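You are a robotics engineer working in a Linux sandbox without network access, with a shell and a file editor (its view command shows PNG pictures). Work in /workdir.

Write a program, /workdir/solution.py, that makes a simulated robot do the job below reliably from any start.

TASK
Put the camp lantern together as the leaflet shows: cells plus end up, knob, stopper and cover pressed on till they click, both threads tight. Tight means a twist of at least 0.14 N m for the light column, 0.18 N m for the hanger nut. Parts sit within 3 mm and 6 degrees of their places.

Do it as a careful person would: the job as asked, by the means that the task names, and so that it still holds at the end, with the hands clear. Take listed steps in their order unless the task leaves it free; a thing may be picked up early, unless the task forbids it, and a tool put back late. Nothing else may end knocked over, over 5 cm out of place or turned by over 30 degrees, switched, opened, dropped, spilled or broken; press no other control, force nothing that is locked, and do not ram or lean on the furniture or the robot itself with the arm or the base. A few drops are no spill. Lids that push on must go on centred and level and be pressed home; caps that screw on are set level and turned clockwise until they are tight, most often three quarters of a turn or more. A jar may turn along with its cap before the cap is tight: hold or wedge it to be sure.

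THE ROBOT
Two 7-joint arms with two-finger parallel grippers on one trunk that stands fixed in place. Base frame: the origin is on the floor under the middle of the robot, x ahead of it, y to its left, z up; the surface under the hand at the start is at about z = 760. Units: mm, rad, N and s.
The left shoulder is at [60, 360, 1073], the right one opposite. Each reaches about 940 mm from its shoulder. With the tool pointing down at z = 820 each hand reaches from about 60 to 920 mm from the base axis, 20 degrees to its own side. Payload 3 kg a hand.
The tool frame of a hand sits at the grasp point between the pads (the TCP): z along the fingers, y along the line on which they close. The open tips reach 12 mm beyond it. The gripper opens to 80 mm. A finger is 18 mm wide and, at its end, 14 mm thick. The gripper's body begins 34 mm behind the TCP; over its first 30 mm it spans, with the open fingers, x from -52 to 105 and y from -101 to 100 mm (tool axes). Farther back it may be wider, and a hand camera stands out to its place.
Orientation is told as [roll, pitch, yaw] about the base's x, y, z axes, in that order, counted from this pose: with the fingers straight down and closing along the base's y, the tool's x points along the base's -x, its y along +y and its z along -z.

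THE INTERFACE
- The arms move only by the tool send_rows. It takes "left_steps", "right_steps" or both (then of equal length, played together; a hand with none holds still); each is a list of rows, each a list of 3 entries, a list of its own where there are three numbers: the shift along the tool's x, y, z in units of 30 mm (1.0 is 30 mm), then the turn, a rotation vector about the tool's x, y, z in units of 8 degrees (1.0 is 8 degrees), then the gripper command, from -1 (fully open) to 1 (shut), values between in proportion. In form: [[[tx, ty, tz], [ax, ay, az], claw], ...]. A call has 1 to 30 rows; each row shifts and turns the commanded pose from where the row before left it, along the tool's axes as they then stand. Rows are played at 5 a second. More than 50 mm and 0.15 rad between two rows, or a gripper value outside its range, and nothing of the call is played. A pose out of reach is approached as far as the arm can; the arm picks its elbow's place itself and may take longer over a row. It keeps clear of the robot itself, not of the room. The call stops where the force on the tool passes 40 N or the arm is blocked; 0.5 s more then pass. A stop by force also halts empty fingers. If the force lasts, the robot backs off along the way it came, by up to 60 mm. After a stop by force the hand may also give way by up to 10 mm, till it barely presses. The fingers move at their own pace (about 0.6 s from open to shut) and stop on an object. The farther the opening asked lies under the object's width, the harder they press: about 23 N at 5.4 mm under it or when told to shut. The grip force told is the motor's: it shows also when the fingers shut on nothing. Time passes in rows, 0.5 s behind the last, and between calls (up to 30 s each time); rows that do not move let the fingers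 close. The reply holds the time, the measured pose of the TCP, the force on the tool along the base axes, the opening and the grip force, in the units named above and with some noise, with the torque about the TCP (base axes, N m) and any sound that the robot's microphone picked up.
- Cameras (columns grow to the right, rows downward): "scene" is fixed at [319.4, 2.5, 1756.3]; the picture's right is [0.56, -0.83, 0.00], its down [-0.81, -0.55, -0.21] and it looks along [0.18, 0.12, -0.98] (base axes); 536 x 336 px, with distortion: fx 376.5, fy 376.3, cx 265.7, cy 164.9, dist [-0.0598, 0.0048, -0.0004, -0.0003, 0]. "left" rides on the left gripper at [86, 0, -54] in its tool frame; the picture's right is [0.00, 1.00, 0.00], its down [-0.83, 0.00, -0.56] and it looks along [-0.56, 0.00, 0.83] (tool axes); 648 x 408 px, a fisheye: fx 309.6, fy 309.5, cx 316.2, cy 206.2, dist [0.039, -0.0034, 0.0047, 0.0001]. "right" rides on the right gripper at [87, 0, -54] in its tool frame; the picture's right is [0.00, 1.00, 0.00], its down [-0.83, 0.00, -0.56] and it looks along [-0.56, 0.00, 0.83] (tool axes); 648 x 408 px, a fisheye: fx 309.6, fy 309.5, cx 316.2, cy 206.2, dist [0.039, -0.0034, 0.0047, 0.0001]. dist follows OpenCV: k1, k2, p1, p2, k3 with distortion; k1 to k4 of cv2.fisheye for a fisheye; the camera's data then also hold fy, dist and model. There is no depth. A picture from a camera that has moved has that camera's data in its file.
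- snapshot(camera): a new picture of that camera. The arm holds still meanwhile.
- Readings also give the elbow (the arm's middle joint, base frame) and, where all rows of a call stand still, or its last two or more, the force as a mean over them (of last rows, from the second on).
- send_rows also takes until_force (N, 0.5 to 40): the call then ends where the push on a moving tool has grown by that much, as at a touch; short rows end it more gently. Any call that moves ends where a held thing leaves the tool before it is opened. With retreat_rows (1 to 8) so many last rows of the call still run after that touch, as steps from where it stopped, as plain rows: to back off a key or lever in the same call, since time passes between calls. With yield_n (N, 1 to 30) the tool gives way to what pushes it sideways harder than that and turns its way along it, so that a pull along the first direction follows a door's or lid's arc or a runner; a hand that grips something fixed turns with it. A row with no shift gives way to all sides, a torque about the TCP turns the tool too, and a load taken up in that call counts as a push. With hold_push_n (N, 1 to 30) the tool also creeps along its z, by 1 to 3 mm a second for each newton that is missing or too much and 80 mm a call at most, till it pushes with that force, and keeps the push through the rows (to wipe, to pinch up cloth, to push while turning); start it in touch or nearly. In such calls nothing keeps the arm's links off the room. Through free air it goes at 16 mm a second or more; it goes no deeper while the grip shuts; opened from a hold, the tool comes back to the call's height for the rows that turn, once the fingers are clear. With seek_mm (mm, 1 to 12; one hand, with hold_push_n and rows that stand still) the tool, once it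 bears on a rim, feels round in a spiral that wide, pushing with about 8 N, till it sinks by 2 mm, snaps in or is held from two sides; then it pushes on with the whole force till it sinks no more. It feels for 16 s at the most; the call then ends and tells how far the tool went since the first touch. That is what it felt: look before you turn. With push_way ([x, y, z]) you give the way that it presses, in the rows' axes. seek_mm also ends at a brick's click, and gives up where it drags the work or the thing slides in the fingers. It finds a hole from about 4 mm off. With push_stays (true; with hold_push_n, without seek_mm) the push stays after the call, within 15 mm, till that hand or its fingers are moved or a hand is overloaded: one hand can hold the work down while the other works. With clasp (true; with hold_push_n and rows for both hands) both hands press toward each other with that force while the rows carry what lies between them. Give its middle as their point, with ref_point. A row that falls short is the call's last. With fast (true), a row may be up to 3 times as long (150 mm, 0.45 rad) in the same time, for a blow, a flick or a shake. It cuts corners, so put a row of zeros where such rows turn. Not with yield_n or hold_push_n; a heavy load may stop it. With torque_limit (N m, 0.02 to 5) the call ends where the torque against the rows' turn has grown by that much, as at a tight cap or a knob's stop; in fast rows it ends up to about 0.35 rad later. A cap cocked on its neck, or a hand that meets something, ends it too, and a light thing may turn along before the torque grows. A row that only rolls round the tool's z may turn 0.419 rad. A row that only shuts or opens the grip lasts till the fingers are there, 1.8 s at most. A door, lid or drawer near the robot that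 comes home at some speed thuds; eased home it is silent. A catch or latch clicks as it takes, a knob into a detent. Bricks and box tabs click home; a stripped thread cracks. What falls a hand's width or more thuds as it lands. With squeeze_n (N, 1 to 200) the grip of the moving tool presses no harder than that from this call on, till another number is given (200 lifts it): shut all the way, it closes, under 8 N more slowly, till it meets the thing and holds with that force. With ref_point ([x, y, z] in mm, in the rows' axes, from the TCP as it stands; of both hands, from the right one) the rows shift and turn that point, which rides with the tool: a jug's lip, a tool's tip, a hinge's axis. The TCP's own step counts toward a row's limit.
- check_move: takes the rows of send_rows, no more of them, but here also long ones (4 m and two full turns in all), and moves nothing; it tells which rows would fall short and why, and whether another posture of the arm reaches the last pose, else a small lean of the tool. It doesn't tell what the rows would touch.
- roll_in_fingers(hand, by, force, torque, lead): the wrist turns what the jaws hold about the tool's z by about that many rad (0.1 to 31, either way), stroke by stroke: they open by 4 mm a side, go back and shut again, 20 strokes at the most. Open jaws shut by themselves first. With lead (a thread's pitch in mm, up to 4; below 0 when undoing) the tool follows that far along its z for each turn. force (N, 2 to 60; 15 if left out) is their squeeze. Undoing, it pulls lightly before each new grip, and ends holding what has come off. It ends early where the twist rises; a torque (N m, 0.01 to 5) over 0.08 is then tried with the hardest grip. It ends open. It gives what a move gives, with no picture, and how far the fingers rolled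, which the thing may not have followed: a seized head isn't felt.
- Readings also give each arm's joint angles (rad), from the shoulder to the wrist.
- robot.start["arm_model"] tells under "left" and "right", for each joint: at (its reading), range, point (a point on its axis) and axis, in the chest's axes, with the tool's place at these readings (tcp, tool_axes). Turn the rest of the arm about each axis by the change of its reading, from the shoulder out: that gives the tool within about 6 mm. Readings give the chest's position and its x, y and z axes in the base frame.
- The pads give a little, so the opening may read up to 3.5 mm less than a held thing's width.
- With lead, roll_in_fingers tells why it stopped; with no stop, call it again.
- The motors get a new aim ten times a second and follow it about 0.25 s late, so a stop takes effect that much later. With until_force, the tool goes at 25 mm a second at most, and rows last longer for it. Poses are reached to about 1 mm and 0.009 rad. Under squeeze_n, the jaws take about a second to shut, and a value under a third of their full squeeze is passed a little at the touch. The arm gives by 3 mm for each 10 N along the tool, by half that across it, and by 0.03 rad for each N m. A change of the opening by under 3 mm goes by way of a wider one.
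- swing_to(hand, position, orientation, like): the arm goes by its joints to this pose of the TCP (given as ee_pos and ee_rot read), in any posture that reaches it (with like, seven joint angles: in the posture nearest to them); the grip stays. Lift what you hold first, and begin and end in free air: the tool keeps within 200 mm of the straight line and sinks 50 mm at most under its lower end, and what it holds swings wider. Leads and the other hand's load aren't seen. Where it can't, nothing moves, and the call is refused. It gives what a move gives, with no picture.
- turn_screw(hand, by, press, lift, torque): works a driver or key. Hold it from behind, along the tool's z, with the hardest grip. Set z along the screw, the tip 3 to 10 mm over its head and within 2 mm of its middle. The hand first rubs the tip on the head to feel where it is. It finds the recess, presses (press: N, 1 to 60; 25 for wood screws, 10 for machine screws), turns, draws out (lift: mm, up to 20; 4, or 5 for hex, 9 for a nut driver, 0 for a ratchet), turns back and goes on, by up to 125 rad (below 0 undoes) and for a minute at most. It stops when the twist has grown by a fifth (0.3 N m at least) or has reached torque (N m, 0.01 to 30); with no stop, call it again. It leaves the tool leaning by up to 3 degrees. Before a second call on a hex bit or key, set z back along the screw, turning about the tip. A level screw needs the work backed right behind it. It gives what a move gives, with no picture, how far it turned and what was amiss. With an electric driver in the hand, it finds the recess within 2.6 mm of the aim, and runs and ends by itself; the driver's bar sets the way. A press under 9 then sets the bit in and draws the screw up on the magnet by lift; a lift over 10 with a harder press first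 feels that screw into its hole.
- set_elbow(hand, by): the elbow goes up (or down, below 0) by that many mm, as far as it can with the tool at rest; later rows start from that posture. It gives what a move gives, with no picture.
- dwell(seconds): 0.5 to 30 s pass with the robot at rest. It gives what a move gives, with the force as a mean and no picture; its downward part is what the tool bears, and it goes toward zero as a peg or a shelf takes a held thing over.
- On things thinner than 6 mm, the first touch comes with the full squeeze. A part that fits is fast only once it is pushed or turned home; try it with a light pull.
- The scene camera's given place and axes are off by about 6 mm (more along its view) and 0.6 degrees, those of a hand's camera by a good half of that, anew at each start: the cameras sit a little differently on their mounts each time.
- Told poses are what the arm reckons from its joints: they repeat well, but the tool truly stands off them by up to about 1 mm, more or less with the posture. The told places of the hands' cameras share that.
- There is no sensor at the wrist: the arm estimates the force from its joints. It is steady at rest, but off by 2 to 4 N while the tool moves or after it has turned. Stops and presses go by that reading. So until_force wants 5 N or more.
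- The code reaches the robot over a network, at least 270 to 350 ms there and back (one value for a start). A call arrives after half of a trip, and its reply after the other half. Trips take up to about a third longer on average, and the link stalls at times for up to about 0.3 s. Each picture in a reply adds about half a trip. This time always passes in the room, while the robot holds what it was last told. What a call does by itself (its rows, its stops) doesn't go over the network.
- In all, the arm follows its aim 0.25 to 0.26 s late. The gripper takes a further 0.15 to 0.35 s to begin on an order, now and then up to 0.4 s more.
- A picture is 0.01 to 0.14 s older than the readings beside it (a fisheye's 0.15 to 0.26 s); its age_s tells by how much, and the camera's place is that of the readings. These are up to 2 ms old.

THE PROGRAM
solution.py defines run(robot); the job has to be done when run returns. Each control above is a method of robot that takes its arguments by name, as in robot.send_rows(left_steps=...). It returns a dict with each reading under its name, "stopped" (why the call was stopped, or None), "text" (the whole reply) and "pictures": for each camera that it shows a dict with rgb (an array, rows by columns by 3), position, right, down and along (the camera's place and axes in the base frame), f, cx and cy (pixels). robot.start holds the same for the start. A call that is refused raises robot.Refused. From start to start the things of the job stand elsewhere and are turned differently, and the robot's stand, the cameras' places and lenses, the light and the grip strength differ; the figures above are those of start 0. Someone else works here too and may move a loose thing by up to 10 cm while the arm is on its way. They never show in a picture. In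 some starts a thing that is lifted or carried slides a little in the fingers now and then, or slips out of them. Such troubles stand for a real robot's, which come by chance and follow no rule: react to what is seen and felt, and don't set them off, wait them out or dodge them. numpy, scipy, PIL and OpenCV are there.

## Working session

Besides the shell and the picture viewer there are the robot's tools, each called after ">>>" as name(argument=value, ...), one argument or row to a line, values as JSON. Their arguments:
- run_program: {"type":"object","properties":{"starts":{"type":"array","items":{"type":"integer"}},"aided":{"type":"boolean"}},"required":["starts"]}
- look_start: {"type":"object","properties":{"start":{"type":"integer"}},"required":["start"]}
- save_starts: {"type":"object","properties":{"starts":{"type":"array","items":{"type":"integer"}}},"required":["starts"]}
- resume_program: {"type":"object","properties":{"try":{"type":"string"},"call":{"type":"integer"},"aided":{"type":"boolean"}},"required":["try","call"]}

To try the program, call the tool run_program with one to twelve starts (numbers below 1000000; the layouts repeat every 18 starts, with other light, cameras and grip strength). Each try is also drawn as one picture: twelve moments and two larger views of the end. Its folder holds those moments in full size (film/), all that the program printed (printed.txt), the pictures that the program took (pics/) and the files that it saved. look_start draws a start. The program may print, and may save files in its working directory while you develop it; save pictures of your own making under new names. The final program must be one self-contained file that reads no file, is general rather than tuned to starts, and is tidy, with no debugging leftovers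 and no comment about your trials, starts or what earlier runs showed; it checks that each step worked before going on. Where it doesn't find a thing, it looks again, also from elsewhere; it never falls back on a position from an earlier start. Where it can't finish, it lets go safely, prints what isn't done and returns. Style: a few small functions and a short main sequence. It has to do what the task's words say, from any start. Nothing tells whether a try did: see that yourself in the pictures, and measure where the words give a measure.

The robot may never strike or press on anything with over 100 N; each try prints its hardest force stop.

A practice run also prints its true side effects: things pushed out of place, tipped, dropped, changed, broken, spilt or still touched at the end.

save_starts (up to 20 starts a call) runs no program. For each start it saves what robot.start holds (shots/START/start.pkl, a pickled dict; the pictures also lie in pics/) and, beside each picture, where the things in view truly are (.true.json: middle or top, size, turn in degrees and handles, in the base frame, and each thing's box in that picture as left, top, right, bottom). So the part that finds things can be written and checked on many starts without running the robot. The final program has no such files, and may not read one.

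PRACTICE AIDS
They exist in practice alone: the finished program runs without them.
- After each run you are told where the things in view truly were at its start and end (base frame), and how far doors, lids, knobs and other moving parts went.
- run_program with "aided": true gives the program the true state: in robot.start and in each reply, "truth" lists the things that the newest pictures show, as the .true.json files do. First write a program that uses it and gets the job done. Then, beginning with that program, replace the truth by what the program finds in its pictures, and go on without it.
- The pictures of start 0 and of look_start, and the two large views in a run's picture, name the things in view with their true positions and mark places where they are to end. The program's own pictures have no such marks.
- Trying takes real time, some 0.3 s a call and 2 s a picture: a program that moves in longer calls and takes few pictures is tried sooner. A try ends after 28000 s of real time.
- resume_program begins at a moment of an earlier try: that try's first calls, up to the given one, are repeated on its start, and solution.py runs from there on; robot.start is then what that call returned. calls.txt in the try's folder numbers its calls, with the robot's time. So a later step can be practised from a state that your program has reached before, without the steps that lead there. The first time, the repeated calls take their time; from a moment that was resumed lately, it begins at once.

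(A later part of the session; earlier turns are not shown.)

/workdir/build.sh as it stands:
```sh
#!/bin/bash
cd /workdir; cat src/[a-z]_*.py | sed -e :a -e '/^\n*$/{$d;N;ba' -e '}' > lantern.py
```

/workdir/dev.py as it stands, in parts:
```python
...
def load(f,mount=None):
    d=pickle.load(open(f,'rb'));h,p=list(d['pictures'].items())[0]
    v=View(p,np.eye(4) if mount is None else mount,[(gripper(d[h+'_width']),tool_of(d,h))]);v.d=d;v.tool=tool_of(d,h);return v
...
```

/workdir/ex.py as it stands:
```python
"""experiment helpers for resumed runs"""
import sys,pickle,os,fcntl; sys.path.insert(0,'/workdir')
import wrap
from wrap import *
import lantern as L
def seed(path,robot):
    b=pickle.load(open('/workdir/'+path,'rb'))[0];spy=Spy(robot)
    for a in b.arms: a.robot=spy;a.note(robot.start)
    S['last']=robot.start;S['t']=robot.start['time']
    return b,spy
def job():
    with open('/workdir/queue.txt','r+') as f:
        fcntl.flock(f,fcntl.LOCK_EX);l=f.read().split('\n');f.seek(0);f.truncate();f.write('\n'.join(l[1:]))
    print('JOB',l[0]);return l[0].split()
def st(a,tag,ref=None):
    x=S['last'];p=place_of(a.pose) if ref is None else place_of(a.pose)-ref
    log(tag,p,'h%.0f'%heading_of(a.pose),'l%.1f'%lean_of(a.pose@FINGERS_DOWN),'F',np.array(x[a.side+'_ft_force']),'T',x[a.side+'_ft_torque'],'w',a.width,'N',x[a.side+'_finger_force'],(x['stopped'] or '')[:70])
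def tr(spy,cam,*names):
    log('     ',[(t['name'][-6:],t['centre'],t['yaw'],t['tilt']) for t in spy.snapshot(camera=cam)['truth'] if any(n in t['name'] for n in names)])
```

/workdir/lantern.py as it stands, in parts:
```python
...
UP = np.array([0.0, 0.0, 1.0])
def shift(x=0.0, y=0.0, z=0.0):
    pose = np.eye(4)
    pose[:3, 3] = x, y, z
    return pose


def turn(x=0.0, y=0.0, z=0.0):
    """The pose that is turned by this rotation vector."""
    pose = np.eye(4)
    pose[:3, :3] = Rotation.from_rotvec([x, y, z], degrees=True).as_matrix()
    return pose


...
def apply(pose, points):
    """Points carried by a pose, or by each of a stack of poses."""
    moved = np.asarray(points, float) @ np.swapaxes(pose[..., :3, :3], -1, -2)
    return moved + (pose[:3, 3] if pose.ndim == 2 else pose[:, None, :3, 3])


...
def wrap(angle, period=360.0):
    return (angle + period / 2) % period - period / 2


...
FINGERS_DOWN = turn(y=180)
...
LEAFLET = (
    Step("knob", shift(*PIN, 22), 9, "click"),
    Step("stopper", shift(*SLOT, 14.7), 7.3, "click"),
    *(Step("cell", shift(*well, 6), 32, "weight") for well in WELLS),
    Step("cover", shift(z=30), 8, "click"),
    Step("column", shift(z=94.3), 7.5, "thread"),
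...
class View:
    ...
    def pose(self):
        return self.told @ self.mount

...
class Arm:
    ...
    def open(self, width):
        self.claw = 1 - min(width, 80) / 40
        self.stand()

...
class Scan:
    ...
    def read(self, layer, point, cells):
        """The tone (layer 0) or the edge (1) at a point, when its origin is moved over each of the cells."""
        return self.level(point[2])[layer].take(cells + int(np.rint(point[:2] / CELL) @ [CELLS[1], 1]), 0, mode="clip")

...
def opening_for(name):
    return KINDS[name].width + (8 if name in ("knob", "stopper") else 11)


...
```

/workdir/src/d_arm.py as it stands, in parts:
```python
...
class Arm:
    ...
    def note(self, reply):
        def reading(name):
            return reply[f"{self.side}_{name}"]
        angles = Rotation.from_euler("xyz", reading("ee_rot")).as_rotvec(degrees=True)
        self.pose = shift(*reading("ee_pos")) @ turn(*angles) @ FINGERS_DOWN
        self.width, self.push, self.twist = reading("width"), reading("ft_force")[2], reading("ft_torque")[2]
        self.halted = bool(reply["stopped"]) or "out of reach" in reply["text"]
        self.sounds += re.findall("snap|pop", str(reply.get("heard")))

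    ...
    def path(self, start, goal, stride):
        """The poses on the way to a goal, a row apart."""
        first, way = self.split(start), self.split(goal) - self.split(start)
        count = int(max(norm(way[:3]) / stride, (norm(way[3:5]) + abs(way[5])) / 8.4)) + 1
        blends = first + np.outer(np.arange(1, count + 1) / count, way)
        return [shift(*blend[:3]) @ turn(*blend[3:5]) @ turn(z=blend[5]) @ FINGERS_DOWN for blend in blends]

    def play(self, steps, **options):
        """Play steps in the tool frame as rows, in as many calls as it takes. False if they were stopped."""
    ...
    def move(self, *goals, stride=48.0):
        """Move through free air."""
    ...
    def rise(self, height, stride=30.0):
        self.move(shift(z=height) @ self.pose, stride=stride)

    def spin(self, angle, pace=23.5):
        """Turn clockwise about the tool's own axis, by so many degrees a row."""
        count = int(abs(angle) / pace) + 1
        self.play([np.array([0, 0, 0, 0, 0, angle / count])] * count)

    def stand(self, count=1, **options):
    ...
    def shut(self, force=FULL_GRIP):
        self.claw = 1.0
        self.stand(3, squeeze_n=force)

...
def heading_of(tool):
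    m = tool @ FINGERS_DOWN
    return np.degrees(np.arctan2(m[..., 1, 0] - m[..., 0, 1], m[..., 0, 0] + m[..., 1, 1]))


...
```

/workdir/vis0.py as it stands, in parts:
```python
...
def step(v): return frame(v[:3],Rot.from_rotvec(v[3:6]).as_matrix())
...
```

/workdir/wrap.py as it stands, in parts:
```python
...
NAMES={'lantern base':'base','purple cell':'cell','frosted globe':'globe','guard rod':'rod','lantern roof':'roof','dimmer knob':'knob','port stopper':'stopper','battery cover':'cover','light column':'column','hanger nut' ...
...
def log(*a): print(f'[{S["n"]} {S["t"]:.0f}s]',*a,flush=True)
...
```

```bash
cd /workdir
python3 -c "
import pickle,numpy as np
s=pickle.load(open('shots/0/start.pkl','rb'))
for side in ('left','right'):
    m=s['arm_model'][side]
    print(side,{k:v for k,v in m.items() if k!='joints'} if isinstance(m,dict) else m)
    for j in m['joints']: print('  ',j)
"; grep -n "step 14" -A22 runs/030_start12/printed.txt | cut -c1-200 | head -60; ls runs/030_start12 | tail -30 | tr '\n' ' '
```

```text
left {'at': [0.07592, -0.09023, 0.05358, 2.30575, 0.00576, 0.92642, 0.12479], 'range': [[-2.86234, 2.86234], [-1.72788, 1.72788], [-2.86234, 2.86234], [0.10472, 3.03687], [-2.86234, 2.86234], [-0.57596, 3.12414], [-3.64774, 2.07694]], 'point': [[60.0, 360.0, 0.0], [60.0, 360.0, 0.0], [31.6, 362.2, 314.7], [113.1, 351.5, 322.1], [466.7, 306.4, 157.2], [466.7, 306.4, 157.2], [553.9, 295.3, 50.2]], 'axis': [[0.0, 0.0, -1.0], [0.0759, 0.9971, 0.0], [0.0898, -0.0068, -0.9959], [0.1289, 0.9916, 0.0048], [-0.7929, 0.1002, 0.6011], [0.1255, 0.9921, 0.0002], [0.0006, -0.0003, 1.0]], 'slides': [False, False, False, False, False, False, False], 'tcp': [553.9, 295.4, -49.8], 'tool_axes': [[-1.0, 0.001, 0.0006], [0.001, 1.0, 0.0003], [-0.0006, 0.0003, -1.0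]]}
268:[633 1114s] === step 14 nut: nut [ 698.2 -361.7  766.4] y0.0 l0.0 right tilt 0 -> [704.4 -47.4 944.9] y-105.7 l0.3 cost 1.0 (0s)
269-[637 1123s]   measure nut [ 698.4 -361.9  766.4] y0.0 l0.3 moved [ 0.2 -0.2 -0.  -0.3  0.1 -0. ] ev 0.27 | err [0.4 0.2 0.4] yaw -21.0 tilt 0
270-[640 1129s]   feel 9 free short [-0.6  0.7  0.3] F [-2.2 -0.8  0.3]
271-[644 1137s]   hold nut tip moved [ 0.2  0.3 -1.3] turn [-0.1 -1.3  0. ] sup 0.57 51 w 27.1 | err [ 0.6 -0.4  2. ] yaw -127.0 tilt 0
272-[644 1137s]   track [704.3 -47.3 766.7] y-30.8 l0.2 moved [-0.9  0.1  0.8  0.1  0.1 -0. ] sup 0.72 795 | err [0.1 1.  0.7] yaw -31.0 tilt 0
273-[646 1140s]   feel 9 free short [ 0.4  0.  -0.4] F [-1.  -0.1  0.6]
274-[647 1140s]   hold nut tip moved [ 0.5  0.1 -0.3] turn [-0.  0.  0.] sup 0.65 51 w 27.1 | err [0.5 0.  1.6] yaw -127.0 tilt 1
275-[647 1140s]   track [704.4 -47.4 766.8] y-30.8 l0.2 moved [ 0.1 -0.   0.  -0.   0.  -0. ] sup 0.72 1560 | err [0.1 0.9 0.7] yaw -31.0 tilt 0
276-[651 1145s]   lined [-0.1 -0.1 11. ]
277-[652 1147s]   feel 5 free short [ 0.   0.1 -0.2] F [-0.2 -0.3  2.7]
278-[655 1151s]    HEARD pop
279-[675 1197s]    HEARD snap
280-[698 1234s]   twist -0.092
281-[702 1241s]    HEARD pop
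282-[704 1246s]    HEARD snap
283-[708 1256s]    HEARD pop
284-[709 1258s]    HEARD snap
285-[710 1260s]    HEARD pop
286-[711 1261s]    HEARD snap
287-[712 1263s]    HEARD pop
288-[721 1277s]    HEARD snap
289-[726 1282s]   twist -0.153
290-[730 1289s]    HEARD pop
--
314:[869 1645s] === step 14 nut: nut [787.7  82.7 765.6] y3.7 l9.9 left tilt 10 -> [552.8 159.8 766. ] y45.0 l0.0 cost 9.0 (0s)
315-[873 1675s]   measure nut [788.   90.  771.4] y4.2 l18.3 moved [1.  8.2 4.4 8.6 2.2 0. ] ev 0.13 | err [  70.5  115.7 -177.5] yaw 175.0 tilt 6
316-[876 1681s]   feel 9 TOUCH short [ 3.9 -2.9 32.2] F [ 1.9 -0.7  0.7]
317-Trouble: the hand met something on its way to the nut.
318-[897 1726s] stock False 21s cpu
319-       nut [ 935.1 -170.1  780.5] y6.1 l175.6 0.28
320-[914 1779s] stock False 32s cpu
321-       nut [935.8  95.9 765.8] y-4.4 l10.4 0.26
322-[931 1842s] stock True 46s cpu
323-       base [699.6 -46.3 765.5] y-54.7 l0.0 0.22
324-       nut [ 783.7 -175.   767.5] y-3.5 l0.0 0.31
325:[931 1842s] === step 14 nut: nut [ 783.7 -175.   767.5] y-3.5 l0.0 right tilt 0 -> [699.6 -46.3 944.5] y-129.7 l0.0 cost 2.1 (0s)
326-Trouble: the nut is not where it was seen.
327-[956 1924s] stock True 19s cpu
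328-       base [698.4 -46.  765.9] y-54.4 l0.0 0.27
329-       nut [790.4 121.4 764.5] y3.6 l14.9 0.25
330-Trouble: there is no way to fit the nut.
331-[977 1985s] stock False 21s cpu
332-       nut [935.8  94.3 764.1] y1.7 l0.0 0.26
333-[994 2039s] stock False 34s cpu
334-       nut [935.9  94.3 763.9] y4.0 l0.0 0.27
335-[1011 2102s] stock True 42s cpu
336-       base [698.8 -46.3 766. ] y-54.5 l0.0 0.23
337-       nut [935.3  93.8 765. ] y6.0 l0.0 0.27
338-Trouble: there is no way to fit the nut.
339-Not done: nut
340-[1019 2146s] end
d0633_plan.pkl d0633_track.pkl d0637_measure_nut.pkl d0644_hold_nut.pkl d0644_track.pkl d0647_hold_nut.pkl d0647_track.pkl d0772_letgo_nut.pkl d0772_track.pkl d0793_stock.pkl d0814_stock.pkl d0831_stock.pkl d0848_stock.pkl d0869_plan.pkl d0869_stock.pkl d0873_measure_nut.pkl d0897_stock.pkl d0914_stock.pkl d0931_plan.pkl d0931_stock.pkl d0935_measure_nut.pkl d0956_stock.pkl d0977_stock.pkl d0994_stock.pkl d1011_stock.pkl film film.png pics printed.txt solution.py Traceback (most recent call last):
  File "<string>", line 7, in <module>
    for j in m['joints']: print('  ',j)
             ~^^^^^^^^^^
KeyError: 'joints'
```

```bash
cd /workdir && python3 -c "
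import pickle,numpy as np
s=pickle.load(open('shots/0/start.pkl','rb'))
m=s['arm_model']['right'];print(np.degrees(m['range']).round(),np.degrees(m['at']).round(),m['axis'][6])
print([k for k in s])
"
```

```text
[[-164.  164.]
 [ -99.   99.]
 [-164.  164.]
 [   6.  174.]
 [-164.  164.]
 [ -33.  179.]
 [-209.  119.]] [ 13.   2.   4. 113.  -0.  65.  18.] [0.0, -0.0001, -1.0]
['stopped', 'text', 'time', 'left_ee_pos', 'left_ee_rot', 'left_ft_force', 'left_ft_torque', 'left_width', 'left_finger_force', 'left_joint angles', 'left_elbow', 'right_ee_pos', 'right_ee_rot', 'right_ft_force', 'right_ft_torque', 'right_width', 'right_finger_force', 'right_joint angles', 'right_elbow', 'chest position', 'chest axes', 'pictures', 'arm_model']
```

```bash
cd /workdir && python3 - <<'EOF'
import re
p='src/d_arm.py';s=open(p).read()
s=s.replace('''        self.width, self.push, self.twist = reading("width"), reading("ft_force")[2], reading("ft_torque")[2]
''','''        self.width, self.push, self.twist = reading("width"), reading("ft_force")[2], reading("ft_torque")[2]
        self.wrist = self.sign * (np.degrees(reading("joint angles")[6]) + 45)
''')
s=s.replace('''    def spin(self, angle, pace=23.5):
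        """Turn clockwise about the tool's own axis, by so many degrees a row."""
        count = int(abs(angle) / pace) + 1
        self.play([np.array([0, 0, 0, 0, 0, angle / count])] * count)
''','''    def spin(self, angle, sink=0.0, pace=23.5):
        """Go down a little, then turn clockwise about the tool's own axis, by so many degrees a row."""
        count = int(abs(angle) / pace) + 1
        self.play([np.array([0, 0, sink, 0, 0, 0])] * bool(sink) + [np.array([0, 0, 0, 0, 0, angle / count])] * count)
''')
open(p,'w').write(s)
EOF
./build.sh
cat > solution.py <<'EOF'
import sys; sys.path.insert(0,'/workdir')
from ex import *
def run(robot):
    j=job()
    b,r=seed(f'runs/{j[0]}/{j[1]}_track.pkl',robot);a=b.working;a.claw=1.0
    name=a.part.name;step=LEAFLET[b.done];seat=b.lantern.pose@step.seat
    grip=inv(a.held)[2,3];ref=apply(seat,grip*UP);N=float(j[2]);bias=float(j[3])
    a.part=None
    st(a,'start',ref);tr(r,'scene',name,'battery','base')
    op=opening_for(name)
    a.open(op);st(a,'open',ref)
    a.move(shift(*ref+(4.2+1.1+bias)*UP)@turn(z=heading_of(a.pose))@FINGERS_DOWN)
    for k,stroke in enumerate((300,300,300,240)):
        if k: a.open(op)
        a.spin(a.wrist-150,1.1+bias);st(a,'back',ref)
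        a.shut(N);st(a,'shut',ref)
        a.spin(stroke,-bias);st(a,'turned',ref);tr(r,'scene',name,'battery','base')
    a.shut();st(a,'shut',ref)
    for k in range(7):
        a.spin(7.9,pace=4);st(a,'twist',ref)
    tr(r,'scene',name,'battery','base')
    a.open(op);st(a,'open',ref);a.rise(60)
EOF
printf '030_start13 d0221 3 0.8\n030_start12 d0244 3 0.8\n030_start1 d0233 3 0.8\n030_start17 d0297 3 0.8\n030_start12 d0647 3 0.8\n' > queue.txt
```

```text
(no output)
```

>>> resume_program(
  try="030_start13",
  call=225,
  aided=true,
)

```text
start 13: the program ran to its end; ended at 477 s after 33 calls; force stops 0; side effects: none; picture: runs/032_start13/film.png
truly, at the start (base frame, mm): lantern base middle [641.0, 32.0, 785.0], turned -99.0 degrees; purple cell middle [625.0, 337.0, 799.0], turned -137.0 degrees; purple cell middle [642.0, 259.0, 799.0], turned -90.0 degrees; purple cell middle [642.0, 221.0, 799.0], turned -90.0 degrees; purple cell middle [641.0, 130.0, 799.0], turned -123.0 degrees; frosted globe middle [463.0, -24.0, 803.0], turned -135.0 degrees; guard rod middle [642.0, -83.0, 808.0], turned -90.0 degrees; guard rod middle [642.0, -121.0, 808.0], turned -90.0 degrees; guard rod middle [642.0, -159.0, 808.0], turned -90.0 degrees; guard rod middle [642.0, -197.0, 808.0], turned -90.0 degrees; lantern roof middle [502.0, -163.0, 778.0], turned 100.0 degrees; dimmer knob middle [400.0, 104.0, 774.0], turned 2.0 degrees; port stopper middle [392.0, 51.0, 776.0], turned 180.0 degrees; battery cover middle [419.0, 306.0, 802.0], turned 37.0 degrees; light column middle [487.0, 208.0, 813.0], turned 18.0 degrees; hanger nut middle [391.0, -216.0, 783.0], turned -137.0 degrees
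truly, at the end (base frame, mm): lantern base middle [653.0, 48.0, 785.0], turned -178.0 degrees; frosted globe middle [463.0, -24.0, 803.0], turned -135.0 degrees; guard rod middle [642.0, -83.0, 808.0], turned -90.0 degrees; guard rod middle [642.0, -121.0, 808.0], turned -90.0 degrees; guard rod middle [642.0, -159.0, 808.0], turned -90.0 degrees; guard rod middle [642.0, -197.0, 808.0], turned -90.0 degrees; lantern roof middle [502.0, -163.0, 778.0], turned 100.0 degrees; dimmer knob middle [674.0, 96.0, 796.0], turned -87.0 degrees; port stopper middle [630.0, 95.0, 792.0], turned -178.0 degrees; battery cover middle [653.0, 32.0, 832.0], turned -89.0 degrees; light column middle [653.0, 32.0, 907.0], turned -153.0 degrees; hanger nut middle [391.0, -216.0, 783.0], turned -137.0 degrees; tip-end screw middle [739.0, 1.0, 767.0], turned -92.0 degrees; cross bit middle [740.0, 26.0, 766.0], turned -92.0 degrees; pry bar cover plate middle [741.0, 62.0, 768.0], turned -92.0 degrees; flat bit middle [741.0, 60.0, 766.0], turned -92.0 degrees
7 426s]       [('n base', [640.0, 32.0, 786.0], -101.0, 1), (' cover', [656.0, 29.0, 833.0], -11.0, 1), ('column', [655.0, 30.0, 911.0], -18.0, 1)]
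[9 431s] back [-0.4 -0.4  3.4] h57 l0.3 F [1.3 2.8 0.8] T [-0.29, 0.04, -0.05] w 30.6 N 0.1 
[10 434s] shut [ 0.5 -0.7  3.2] h57 l0.4 F [3.4 1.9 2.2] T [-0.38, 0.04, -0.07] w 19.8 N 4.3 
[11 437s] turned [-1.  -0.1  3.3] h116 l0.2 F [-2.3 -1.9 -0.6] T [0.08, -0.02, 0.03] w 19.8 N 5.0 
[12 437s]       [('n base', [638.0, 33.0, 786.0], -104.0, 1), (' cover', [654.0, 29.0, 833.0], -14.0, 1), ('column', [655.0, 30.0, 910.0], 45.0, 1)]
[14 443s] back [-0.5  0.1  2.3] h57 l0.3 F [ 1.5  3.4 -0.5] T [-0.44, 0.13, -0.03] w 30.8 N 0.0 
[15 446s] shut [-0.9  0.1  2.5] h56 l0.1 F [0.1 4.8 0.7] T [-0.41, 0.23, -0.04] w 19.6 N 1.6 
[16 450s] turned [-0.2 -0.9  3.1] h115 l0.3 F [ 0.1  2.4 -0.4] T [-0.15, 0.09, -0.04] w 19.9 N 3.3 
[17 450s]       [('n base', [641.0, 37.0, 785.0], -109.0, 1), (' cover', [656.0, 31.0, 833.0], -19.0, 1), ('column', [656.0, 31.0, 909.0], 133.0, 1)]
[19 455s] back [ 0.  -0.6  0.8] h56 l0.1 F [2.  4.3 1.1] T [-0.47, 0.08, -0.05] w 30.8 N 0.1 
[20 458s] shut [-0.5 -0.1  0.7] h56 l0.2 F [-0.3  5.2  0. ] T [-0.37, 0.09, 0.06] w 19.5 N 4.0 
[21 462s] turned [-0.4 -0.1  2.4] h176 l0.3 F [-3.1  0.5  1.7] T [-0.07, -0.1, 0.06] w 19.8 N 3.3 
[22 462s]       [('n base', [636.0, 42.0, 787.0], -136.0, 2), (' cover', [649.0, 31.0, 834.0], -46.0, 2), ('column', [652.0, 30.0, 909.0], -99.0, 2)]
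[23 464s] shut [-0.8 -0.   2.2] h176 l0.3 F [-3.3 -0.3  0.6] T [-0.07, -0.16, 0.02] w 19.0 N 34.3 
[24 465s] twist [-0.6  0.2  2.2] h168 l0.8 F [-1.4  2.1  0.4] T [0.36, -0.07, -0.03] w 19.0 N 33.8 
[25 466s] twist [0.5 1.2 2. ] h160 l0.7 F [-1.3  2.1 -0.5] T [-0.03, -0.03, 0.0] w 19.0 N 33.9 
[26 467s] twist [0.5 1.2 1.7] h152 l0.6 F [ 2.1  3.9 -0.6] T [-0.15, 0.01, -0.07] w 19.0 N 34.1 
[27 468s] twist [-0.2 -1.8  1.2] h144 l0.3 F [ 1.3 -2.4 -0.5] T [-0.11, 0.28, 0.06] w 19.0 N 34.4 
[28 470s] twist [-0.4 -0.1  1.1] h136 l0.3 F [ 1.3  1.2 -1.1] T [0.11, 0.23, -0.18] w 19.0 N 34.1 
[29 472s] twist [ 0.1 -0.3  0.9] h129 l0.0 F [-0.5 -1.3 -3.3] T [0.16, 0.08, -0.15] w 19.0 N 34.0 
[30 473s] twist [-0.4 -0.6  1. ] h120 l0.2 F [-1.2  0.1 -4.7] T [-0.08, 0.11, 0.08] w 19.0 N 34.6 
[31 473s]       [('n base', [653.0, 48.0, 785.0], -179.0, 0), (' cover', [653.0, 32.0, 832.0], -89.0, 0), ('column', [654.0, 32.0, 908.0], -153.0, 0)]
[32 475s] open [-0.2 -0.6  1.6] h121 l0.2 F [ 0.3 -0.7 -0.3] T [-0.02, 0.13, -0.05] w 30.9 N 0.0
```

```bash
cd /workdir; cat runs/032_start13/printed.txt
```

```text
JOB 030_start13 d0221 3 0.8
[0 414s] start [0.8 0.9 4.8] h-100 l1.0 F [ 0.1 -0.2 -0.5] T [-0.08, 0.21, 0.07] w 19.0 N 36.0 
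[1 414s]       [('n base', [641.0, 33.0, 785.0], -99.0, 0), (' cover', [656.0, 30.0, 832.0], -9.0, 0), ('column', [656.0, 30.0, 912.0], -84.0, 0)]
[2 415s] open [0.8 0.8 4.8] h-100 l1.0 F [-0.4 -0.1  0.8] T [-0.09, 0.04, -0.01] w 30.9 N 0.0 
[4 419s] back [ 0.2 -0.1  4.2] h66 l0.2 F [ 1.4  4.  -0.2] T [-0.53, 0.08, 0.01] w 30.9 N 0.0 
[5 422s] shut [ 0.4 -0.5  4.4] h66 l0.1 F [3.6 3.9 0.7] T [-0.56, 0.08, -0.01] w 19.8 N 3.7 
[6 426s] turned [ 0.  -1.2  4.5] h126 l0.3 F [ 2.2 -2.5 -0.1] T [-0.03, 0.09, -0.09] w 19.6 N 3.4 
[7 426s]       [('n base', [640.0, 32.0, 786.0], -101.0, 1), (' cover', [656.0, 29.0, 833.0], -11.0, 1), ('column', [655.0, 30.0, 911.0], -18.0, 1)]
[9 431s] back [-0.4 -0.4  3.4] h57 l0.3 F [1.3 2.8 0.8] T [-0.29, 0.04, -0.05] w 30.6 N 0.1 
[10 434s] shut [ 0.5 -0.7  3.2] h57 l0.4 F [3.4 1.9 2.2] T [-0.38, 0.04, -0.07] w 19.8 N 4.3 
[11 437s] turned [-1.  -0.1  3.3] h116 l0.2 F [-2.3 -1.9 -0.6] T [0.08, -0.02, 0.03] w 19.8 N 5.0 
[12 437s]       [('n base', [638.0, 33.0, 786.0], -104.0, 1), (' cover', [654.0, 29.0, 833.0], -14.0, 1), ('column', [655.0, 30.0, 910.0], 45.0, 1)]
[14 443s] back [-0.5  0.1  2.3] h57 l0.3 F [ 1.5  3.4 -0.5] T [-0.44, 0.13, -0.03] w 30.8 N 0.0 
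[15 446s] shut [-0.9  0.1  2.5] h56 l0.1 F [0.1 4.8 0.7] T [-0.41, 0.23, -0.04] w 19.6 N 1.6 
[16 450s] turned [-0.2 -0.9  3.1] h115 l0.3 F [ 0.1  2.4 -0.4] T [-0.15, 0.09, -0.04] w 19.9 N 3.3 
[17 450s]       [('n base', [641.0, 37.0, 785.0], -109.0, 1), (' cover', [656.0, 31.0, 833.0], -19.0, 1), ('column', [656.0, 31.0, 909.0], 133.0, 1)]
[19 455s] back [ 0.  -0.6  0.8] h56 l0.1 F [2.  4.3 1.1] T [-0.47, 0.08, -0.05] w 30.8 N 0.1 
[20 458s] shut [-0.5 -0.1  0.7] h56 l0.2 F [-0.3  5.2  0. ] T [-0.37, 0.09, 0.06] w 19.5 N 4.0 
[21 462s] turned [-0.4 -0.1  2.4] h176 l0.3 F [-3.1  0.5  1.7] T [-0.07, -0.1, 0.06] w 19.8 N 3.3 
[22 462s]       [('n base', [636.0, 42.0, 787.0], -136.0, 2), (' cover', [649.0, 31.0, 834.0], -46.0, 2), ('column', [652.0, 30.0, 909.0], -99.0, 2)]
[23 464s] shut [-0.8 -0.   2.2] h176 l0.3 F [-3.3 -0.3  0.6] T [-0.07, -0.16, 0.02] w 19.0 N 34.3 
[24 465s] twist [-0.6  0.2  2.2] h168 l0.8 F [-1.4  2.1  0.4] T [0.36, -0.07, -0.03] w 19.0 N 33.8 
[25 466s] twist [0.5 1.2 2. ] h160 l0.7 F [-1.3  2.1 -0.5] T [-0.03, -0.03, 0.0] w 19.0 N 33.9 
[26 467s] twist [0.5 1.2 1.7] h152 l0.6 F [ 2.1  3.9 -0.6] T [-0.15, 0.01, -0.07] w 19.0 N 34.1 
[27 468s] twist [-0.2 -1.8  1.2] h144 l0.3 F [ 1.3 -2.4 -0.5] T [-0.11, 0.28, 0.06] w 19.0 N 34.4 
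[28 470s] twist [-0.4 -0.1  1.1] h136 l0.3 F [ 1.3  1.2 -1.1] T [0.11, 0.23, -0.18] w 19.0 N 34.1 
[29 472s] twist [ 0.1 -0.3  0.9] h129 l0.0 F [-0.5 -1.3 -3.3] T [0.16, 0.08, -0.15] w 19.0 N 34.0 
[30 473s] twist [-0.4 -0.6  1. ] h120 l0.2 F [-1.2  0.1 -4.7] T [-0.08, 0.11, 0.08] w 19.0 N 34.6 
[31 473s]       [('n base', [653.0, 48.0, 785.0], -179.0, 0), (' cover', [653.0, 32.0, 832.0], -89.0, 0), ('column', [654.0, 32.0, 908.0], -153.0, 0)]
[32 475s] open [-0.2 -0.6  1.6] h121 l0.2 F [ 0.3 -0.7 -0.3] T [-0.02, 0.13, -0.05] w 30.9 N 0.0 
```

```bash
cd /workdir && grep -h -i "force\|grip" runs/028_start*/printed.txt runs/029_start*/printed.txt | head -30
cat > solution.py <<'EOF'
import sys; sys.path.insert(0,'/workdir')
from ex import *
def run(robot):
    j=job()
    b,r=seed(f'runs/{j[0]}/{j[1]}_track.pkl',robot);a=b.working;a.claw=1.0
    name=a.part.name;step=LEAFLET[b.done];seat=b.lantern.pose@step.seat
    grip=inv(a.held)[2,3];ref=apply(seat,grip*UP);N=3
    a.part=None
    def rel():
        t={NAMES.get(t['name']):t for t in r.snapshot(camera='scene')['truth']}
        return 'rel %.0f base %s %.0f tilt %s z %s'%(L.wrap(t[name]['yaw']-t['base']['yaw']),t['base']['centre'],t['base']['yaw'],t['base']['tilt'],t[name]['centre'][2])
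    log(rel())
    op=opening_for(name)
    a.open(op)
    a.move(shift(*ref+(4.2+1.1)*UP)@turn(z=heading_of(a.pose))@FINGERS_DOWN)
    for k,stroke in enumerate((285,285,285,285)):
        if k: a.open(op)
        a.spin(a.wrist-145,1.1)
        a.shut(N)
        a.spin(stroke);st(a,'turned',ref);log(rel())
    first=True
    for N,pace in ((10,4),(10,23),(10,60),(14,4),(14,23),(14,60),(16,4),(16,12),(16,23),(16,60),(20,4),(20,12),(20,23),(24,4),(24,12)):
        if not first:
            a.shut(20);a.spin(-25,pace=12)
        a.open(op);a.spin(a.wrist-30,first*.8);first=False
        a.shut(3);a.shut(N)
        n=int(60/pace)+1
        a.play([np.array([0,0,0,0,0,60/n])]*n,**({'fast':True} if pace>24 else {}));st(a,f'N{N} pace{pace}',ref);log('        ',rel())
    a.open(op);a.rise(60)
EOF
printf '030_start13 d0221\n' > queue.txt
```

```text
left_ft_force: [1.2, -1.0, 0.5]
left_mean force: [1.3, -1.04, 0.41]
left_finger_force: 0.1
right_ft_force: [0.9, 1.1, 1.5]
right_mean force: [0.7, 1.02, 1.41]
right_finger_force: 28.1
left_ft_force: [-0.1, 1.3, 0.9]
left_mean force: [-0.11, 1.29, 0.62]
left_finger_force: 0.0
right_ft_force: [0.9, 0.5, -0.4]
right_mean force: [0.92, 0.39, 0.02]
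right_finger_force: 17.2
left_ft_force: [0.9, -0.3, -0.8]
left_mean force: [0.86, -0.37, -0.93]
left_finger_force: 0.0
right_ft_force: [0.7, -1.1, -0.2]
right_mean force: [0.76, -0.95, -0.35]
right_finger_force: 21.3
left_ft_force: [0.6, 0.9, -1.1]
left_mean force: [0.6, 0.82, -1.19]
left_finger_force: 0.0
right_ft_force: [-1.0, 2.4, 0.5]
right_mean force: [-0.93, 2.15, 0.23]
right_finger_force: 20.7
left_ft_force: [-1.9, 0.3, 1.0]
left_mean force: [-1.93, 0.12, 0.5]
left_finger_force: 0.0
right_ft_force: [-1.9, 0.1, -2.3]
right_mean force: [-1.9, 0.13, -2.2]
right_finger_force: 23.4
```

>>> resume_program(
  try="030_start13",
  call=225,
  aided=true,
)

```text
start 13: the program crashed; ended at 497 s after 43 calls; force stops 0; side effects: lantern column is still touched; picture: runs/033_start13/film.png
truly, at the start (base frame, mm): lantern base middle [641.0, 32.0, 785.0], turned -99.0 degrees; purple cell middle [625.0, 337.0, 799.0], turned -137.0 degrees; purple cell middle [642.0, 259.0, 799.0], turned -90.0 degrees; purple cell middle [642.0, 221.0, 799.0], turned -90.0 degrees; purple cell middle [641.0, 130.0, 799.0], turned -123.0 degrees; frosted globe middle [463.0, -24.0, 803.0], turned -135.0 degrees; guard rod middle [642.0, -83.0, 808.0], turned -90.0 degrees; guard rod middle [642.0, -121.0, 808.0], turned -90.0 degrees; guard rod middle [642.0, -159.0, 808.0], turned -90.0 degrees; guard rod middle [642.0, -197.0, 808.0], turned -90.0 degrees; lantern roof middle [502.0, -163.0, 778.0], turned 100.0 degrees; dimmer knob middle [400.0, 104.0, 774.0], turned 2.0 degrees; port stopper middle [392.0, 51.0, 776.0], turned 180.0 degrees; battery cover middle [419.0, 306.0, 802.0], turned 37.0 degrees; light column middle [487.0, 208.0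, 813.0], turned 18.0 degrees; hanger nut middle [391.0, -216.0, 783.0], turned -137.0 degrees
truly, at the end (base frame, mm): lantern base middle [640.0, 31.0, 785.0], turned -101.0 degrees; frosted globe middle [463.0, -24.0, 803.0], turned -135.0 degrees; guard rod middle [642.0, -83.0, 808.0], turned -90.0 degrees; guard rod middle [642.0, -121.0, 808.0], turned -90.0 degrees; guard rod middle [642.0, -159.0, 808.0], turned -90.0 degrees; guard rod middle [642.0, -197.0, 808.0], turned -90.0 degrees; lantern roof middle [502.0, -163.0, 778.0], turned 100.0 degrees; dimmer knob middle [598.0, 62.0, 796.0], turned -10.0 degrees; port stopper middle [590.0, 19.0, 792.0], turned -101.0 degrees; battery cover middle [656.0, 28.0, 833.0], turned -11.0 degrees; light column middle [656.0, 29.0, 909.0], turned -53.0 degrees; hanger nut middle [391.0, -216.0, 783.0], turned -137.0 degrees; tip-end screw middle [739.0, 1.0, 767.0], turned -92.0 degrees; cross bit middle [740.0, 26.0, 766.0], turned -92.0 degrees; pry bar cover plate middle [741.0, 62.0, 768.0], turned -92.0 degrees; flat bit middle [741.0, 60.0, 766.0], turned -92.0 degrees
 d0221
[1 414s] rel 15 base [641.0, 33.0, 785.0] -99 tilt 0 z 912.0
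[6 426s] turned [ 0.1 -1.2  4.3] h136 l0.3 F [ 1.7 -3.2  0.3] T [0.07, 0.01, 0.05] w 19.6 N 4.0 
[7 426s] rel 93 base [640.0, 31.0, 786.0] -101 tilt 1 z 911.0
[11 437s]    HEARD pop
[11 437s] turned [ 0.  -0.2  3.1] h127 l0.3 F [-0.5 -1.1 -0.4] T [0.03, 0.06, -0.02] w 19.8 N 3.7 
[12 437s] rel 175 base [640.0, 31.0, 785.0] -101 tilt 0 z 911.0
[16 449s] turned [-0.6 -0.5  2. ] h126 l0.2 F [-1.2 -1.7  0. ] T [0.01, 0.07, -0.11] w 19.8 N 3.3 
[17 449s] rel -94 base [640.0, 31.0, 785.0] -101 tilt 0 z 910.0
[21 461s] turned [-0.3 -0.5  1.4] h127 l0.1 F [-0.4 -0.4  0.9] T [-0.07, -0.04, -0.07] w 19.8 N 2.7 
[22 461s] rel 34 base [640.0, 31.0, 785.0] -101 tilt 0 z 909.0
[27 474s] N10 pace4 [-0.6 -0.7  0.6] h-123 l0.3 F [ 0.5 -0.3  0. ] T [-0.02, 0.23, 0.02] w 19.6 N 10.1 
[28 474s]          rel 29 base [640.0, 31.0, 785.0] -101 tilt 0 z 909.0
[35 486s] N10 pace23 [-0.1 -0.6  0.3] h-113 l0.4 F [0.7 0.7 0. ] T [-0.14, 0.11, -0.02] w 19.6 N 10.3 
[36 486s]          rel 28 base [640.0, 31.0, 785.0] -101 tilt 0 z 909.0
Traceback (most recent call last):
  File "/workdir/lantern.py", line 493, in play
    self.note(self.robot.send_rows(**{self.side + "_steps": rows[first:first + 30]}, **options))
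              ~~~~~~~~~~~~~~~~~~~~^^^^^^^^^^^^^^^^^^^^^^^^^^^^^^^^^^^^^^^^^^^^^^^^^^^^^^^^^^^^^
  File "/workdir/wrap.py", line 15, in call
    x=getattr(s.r,k)(**kw);S['n']+=1;S['t']=x.get('time',S['t'])
Refused: row 1 steps farther than a row can; nothing moved

The above exception was the direct cause of the following exception:

Traceback (most recent call last):
  File "solution.py", line 28, in run
    a.play([np.array([0,0,0,0,0,60/n])]*n,**({'fast':True} if pace>24 else {}));st(a,f'N{N} pace{pace}',ref);log('        ',rel())
    ~~~~~~^^^^^^^^^^^^^^^^^^^^^^^^^^^^^^^^^^^^^^^^^^^^^^^^^^^^^^^^^^^^^^^^^^^^^
  File "/workdir/lantern.py", line 495, in play
    raise Trouble(f"a move was refused: {refusal}") from refusal
lantern.Trouble: a move was refused: row 1 steps farther than a row can; nothing moved
```

```bash
cd /workdir; head -24 runs/033_start13/printed.txt
```

```text
JOB 030_start13 d0221
[1 414s] rel 15 base [641.0, 33.0, 785.0] -99 tilt 0 z 912.0
[6 426s] turned [ 0.1 -1.2  4.3] h136 l0.3 F [ 1.7 -3.2  0.3] T [0.07, 0.01, 0.05] w 19.6 N 4.0 
[7 426s] rel 93 base [640.0, 31.0, 786.0] -101 tilt 1 z 911.0
[11 437s]    HEARD pop
[11 437s] turned [ 0.  -0.2  3.1] h127 l0.3 F [-0.5 -1.1 -0.4] T [0.03, 0.06, -0.02] w 19.8 N 3.7 
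[12 437s] rel 175 base [640.0, 31.0, 785.0] -101 tilt 0 z 911.0
[16 449s] turned [-0.6 -0.5  2. ] h126 l0.2 F [-1.2 -1.7  0. ] T [0.01, 0.07, -0.11] w 19.8 N 3.3 
[17 449s] rel -94 base [640.0, 31.0, 785.0] -101 tilt 0 z 910.0
[21 461s] turned [-0.3 -0.5  1.4] h127 l0.1 F [-0.4 -0.4  0.9] T [-0.07, -0.04, -0.07] w 19.8 N 2.7 
[22 461s] rel 34 base [640.0, 31.0, 785.0] -101 tilt 0 z 909.0
[27 474s] N10 pace4 [-0.6 -0.7  0.6] h-123 l0.3 F [ 0.5 -0.3  0. ] T [-0.02, 0.23, 0.02] w 19.6 N 10.1 
[28 474s]          rel 29 base [640.0, 31.0, 785.0] -101 tilt 0 z 909.0
[35 486s] N10 pace23 [-0.1 -0.6  0.3] h-113 l0.4 F [0.7 0.7 0. ] T [-0.14, 0.11, -0.02] w 19.6 N 10.3 
[36 486s]          rel 28 base [640.0, 31.0, 785.0] -101 tilt 0 z 909.0
Traceback (most recent call last):
  File "/workdir/lantern.py", line 493, in play
    self.note(self.robot.send_rows(**{self.side + "_steps": rows[first:first + 30]}, **options))
              ~~~~~~~~~~~~~~~~~~~~^^^^^^^^^^^^^^^^^^^^^^^^^^^^^^^^^^^^^^^^^^^^^^^^^^^^^^^^^^^^^
  File "/workdir/wrap.py", line 15, in call
    x=getattr(s.r,k)(**kw);S['n']+=1;S['t']=x.get('time',S['t'])
```

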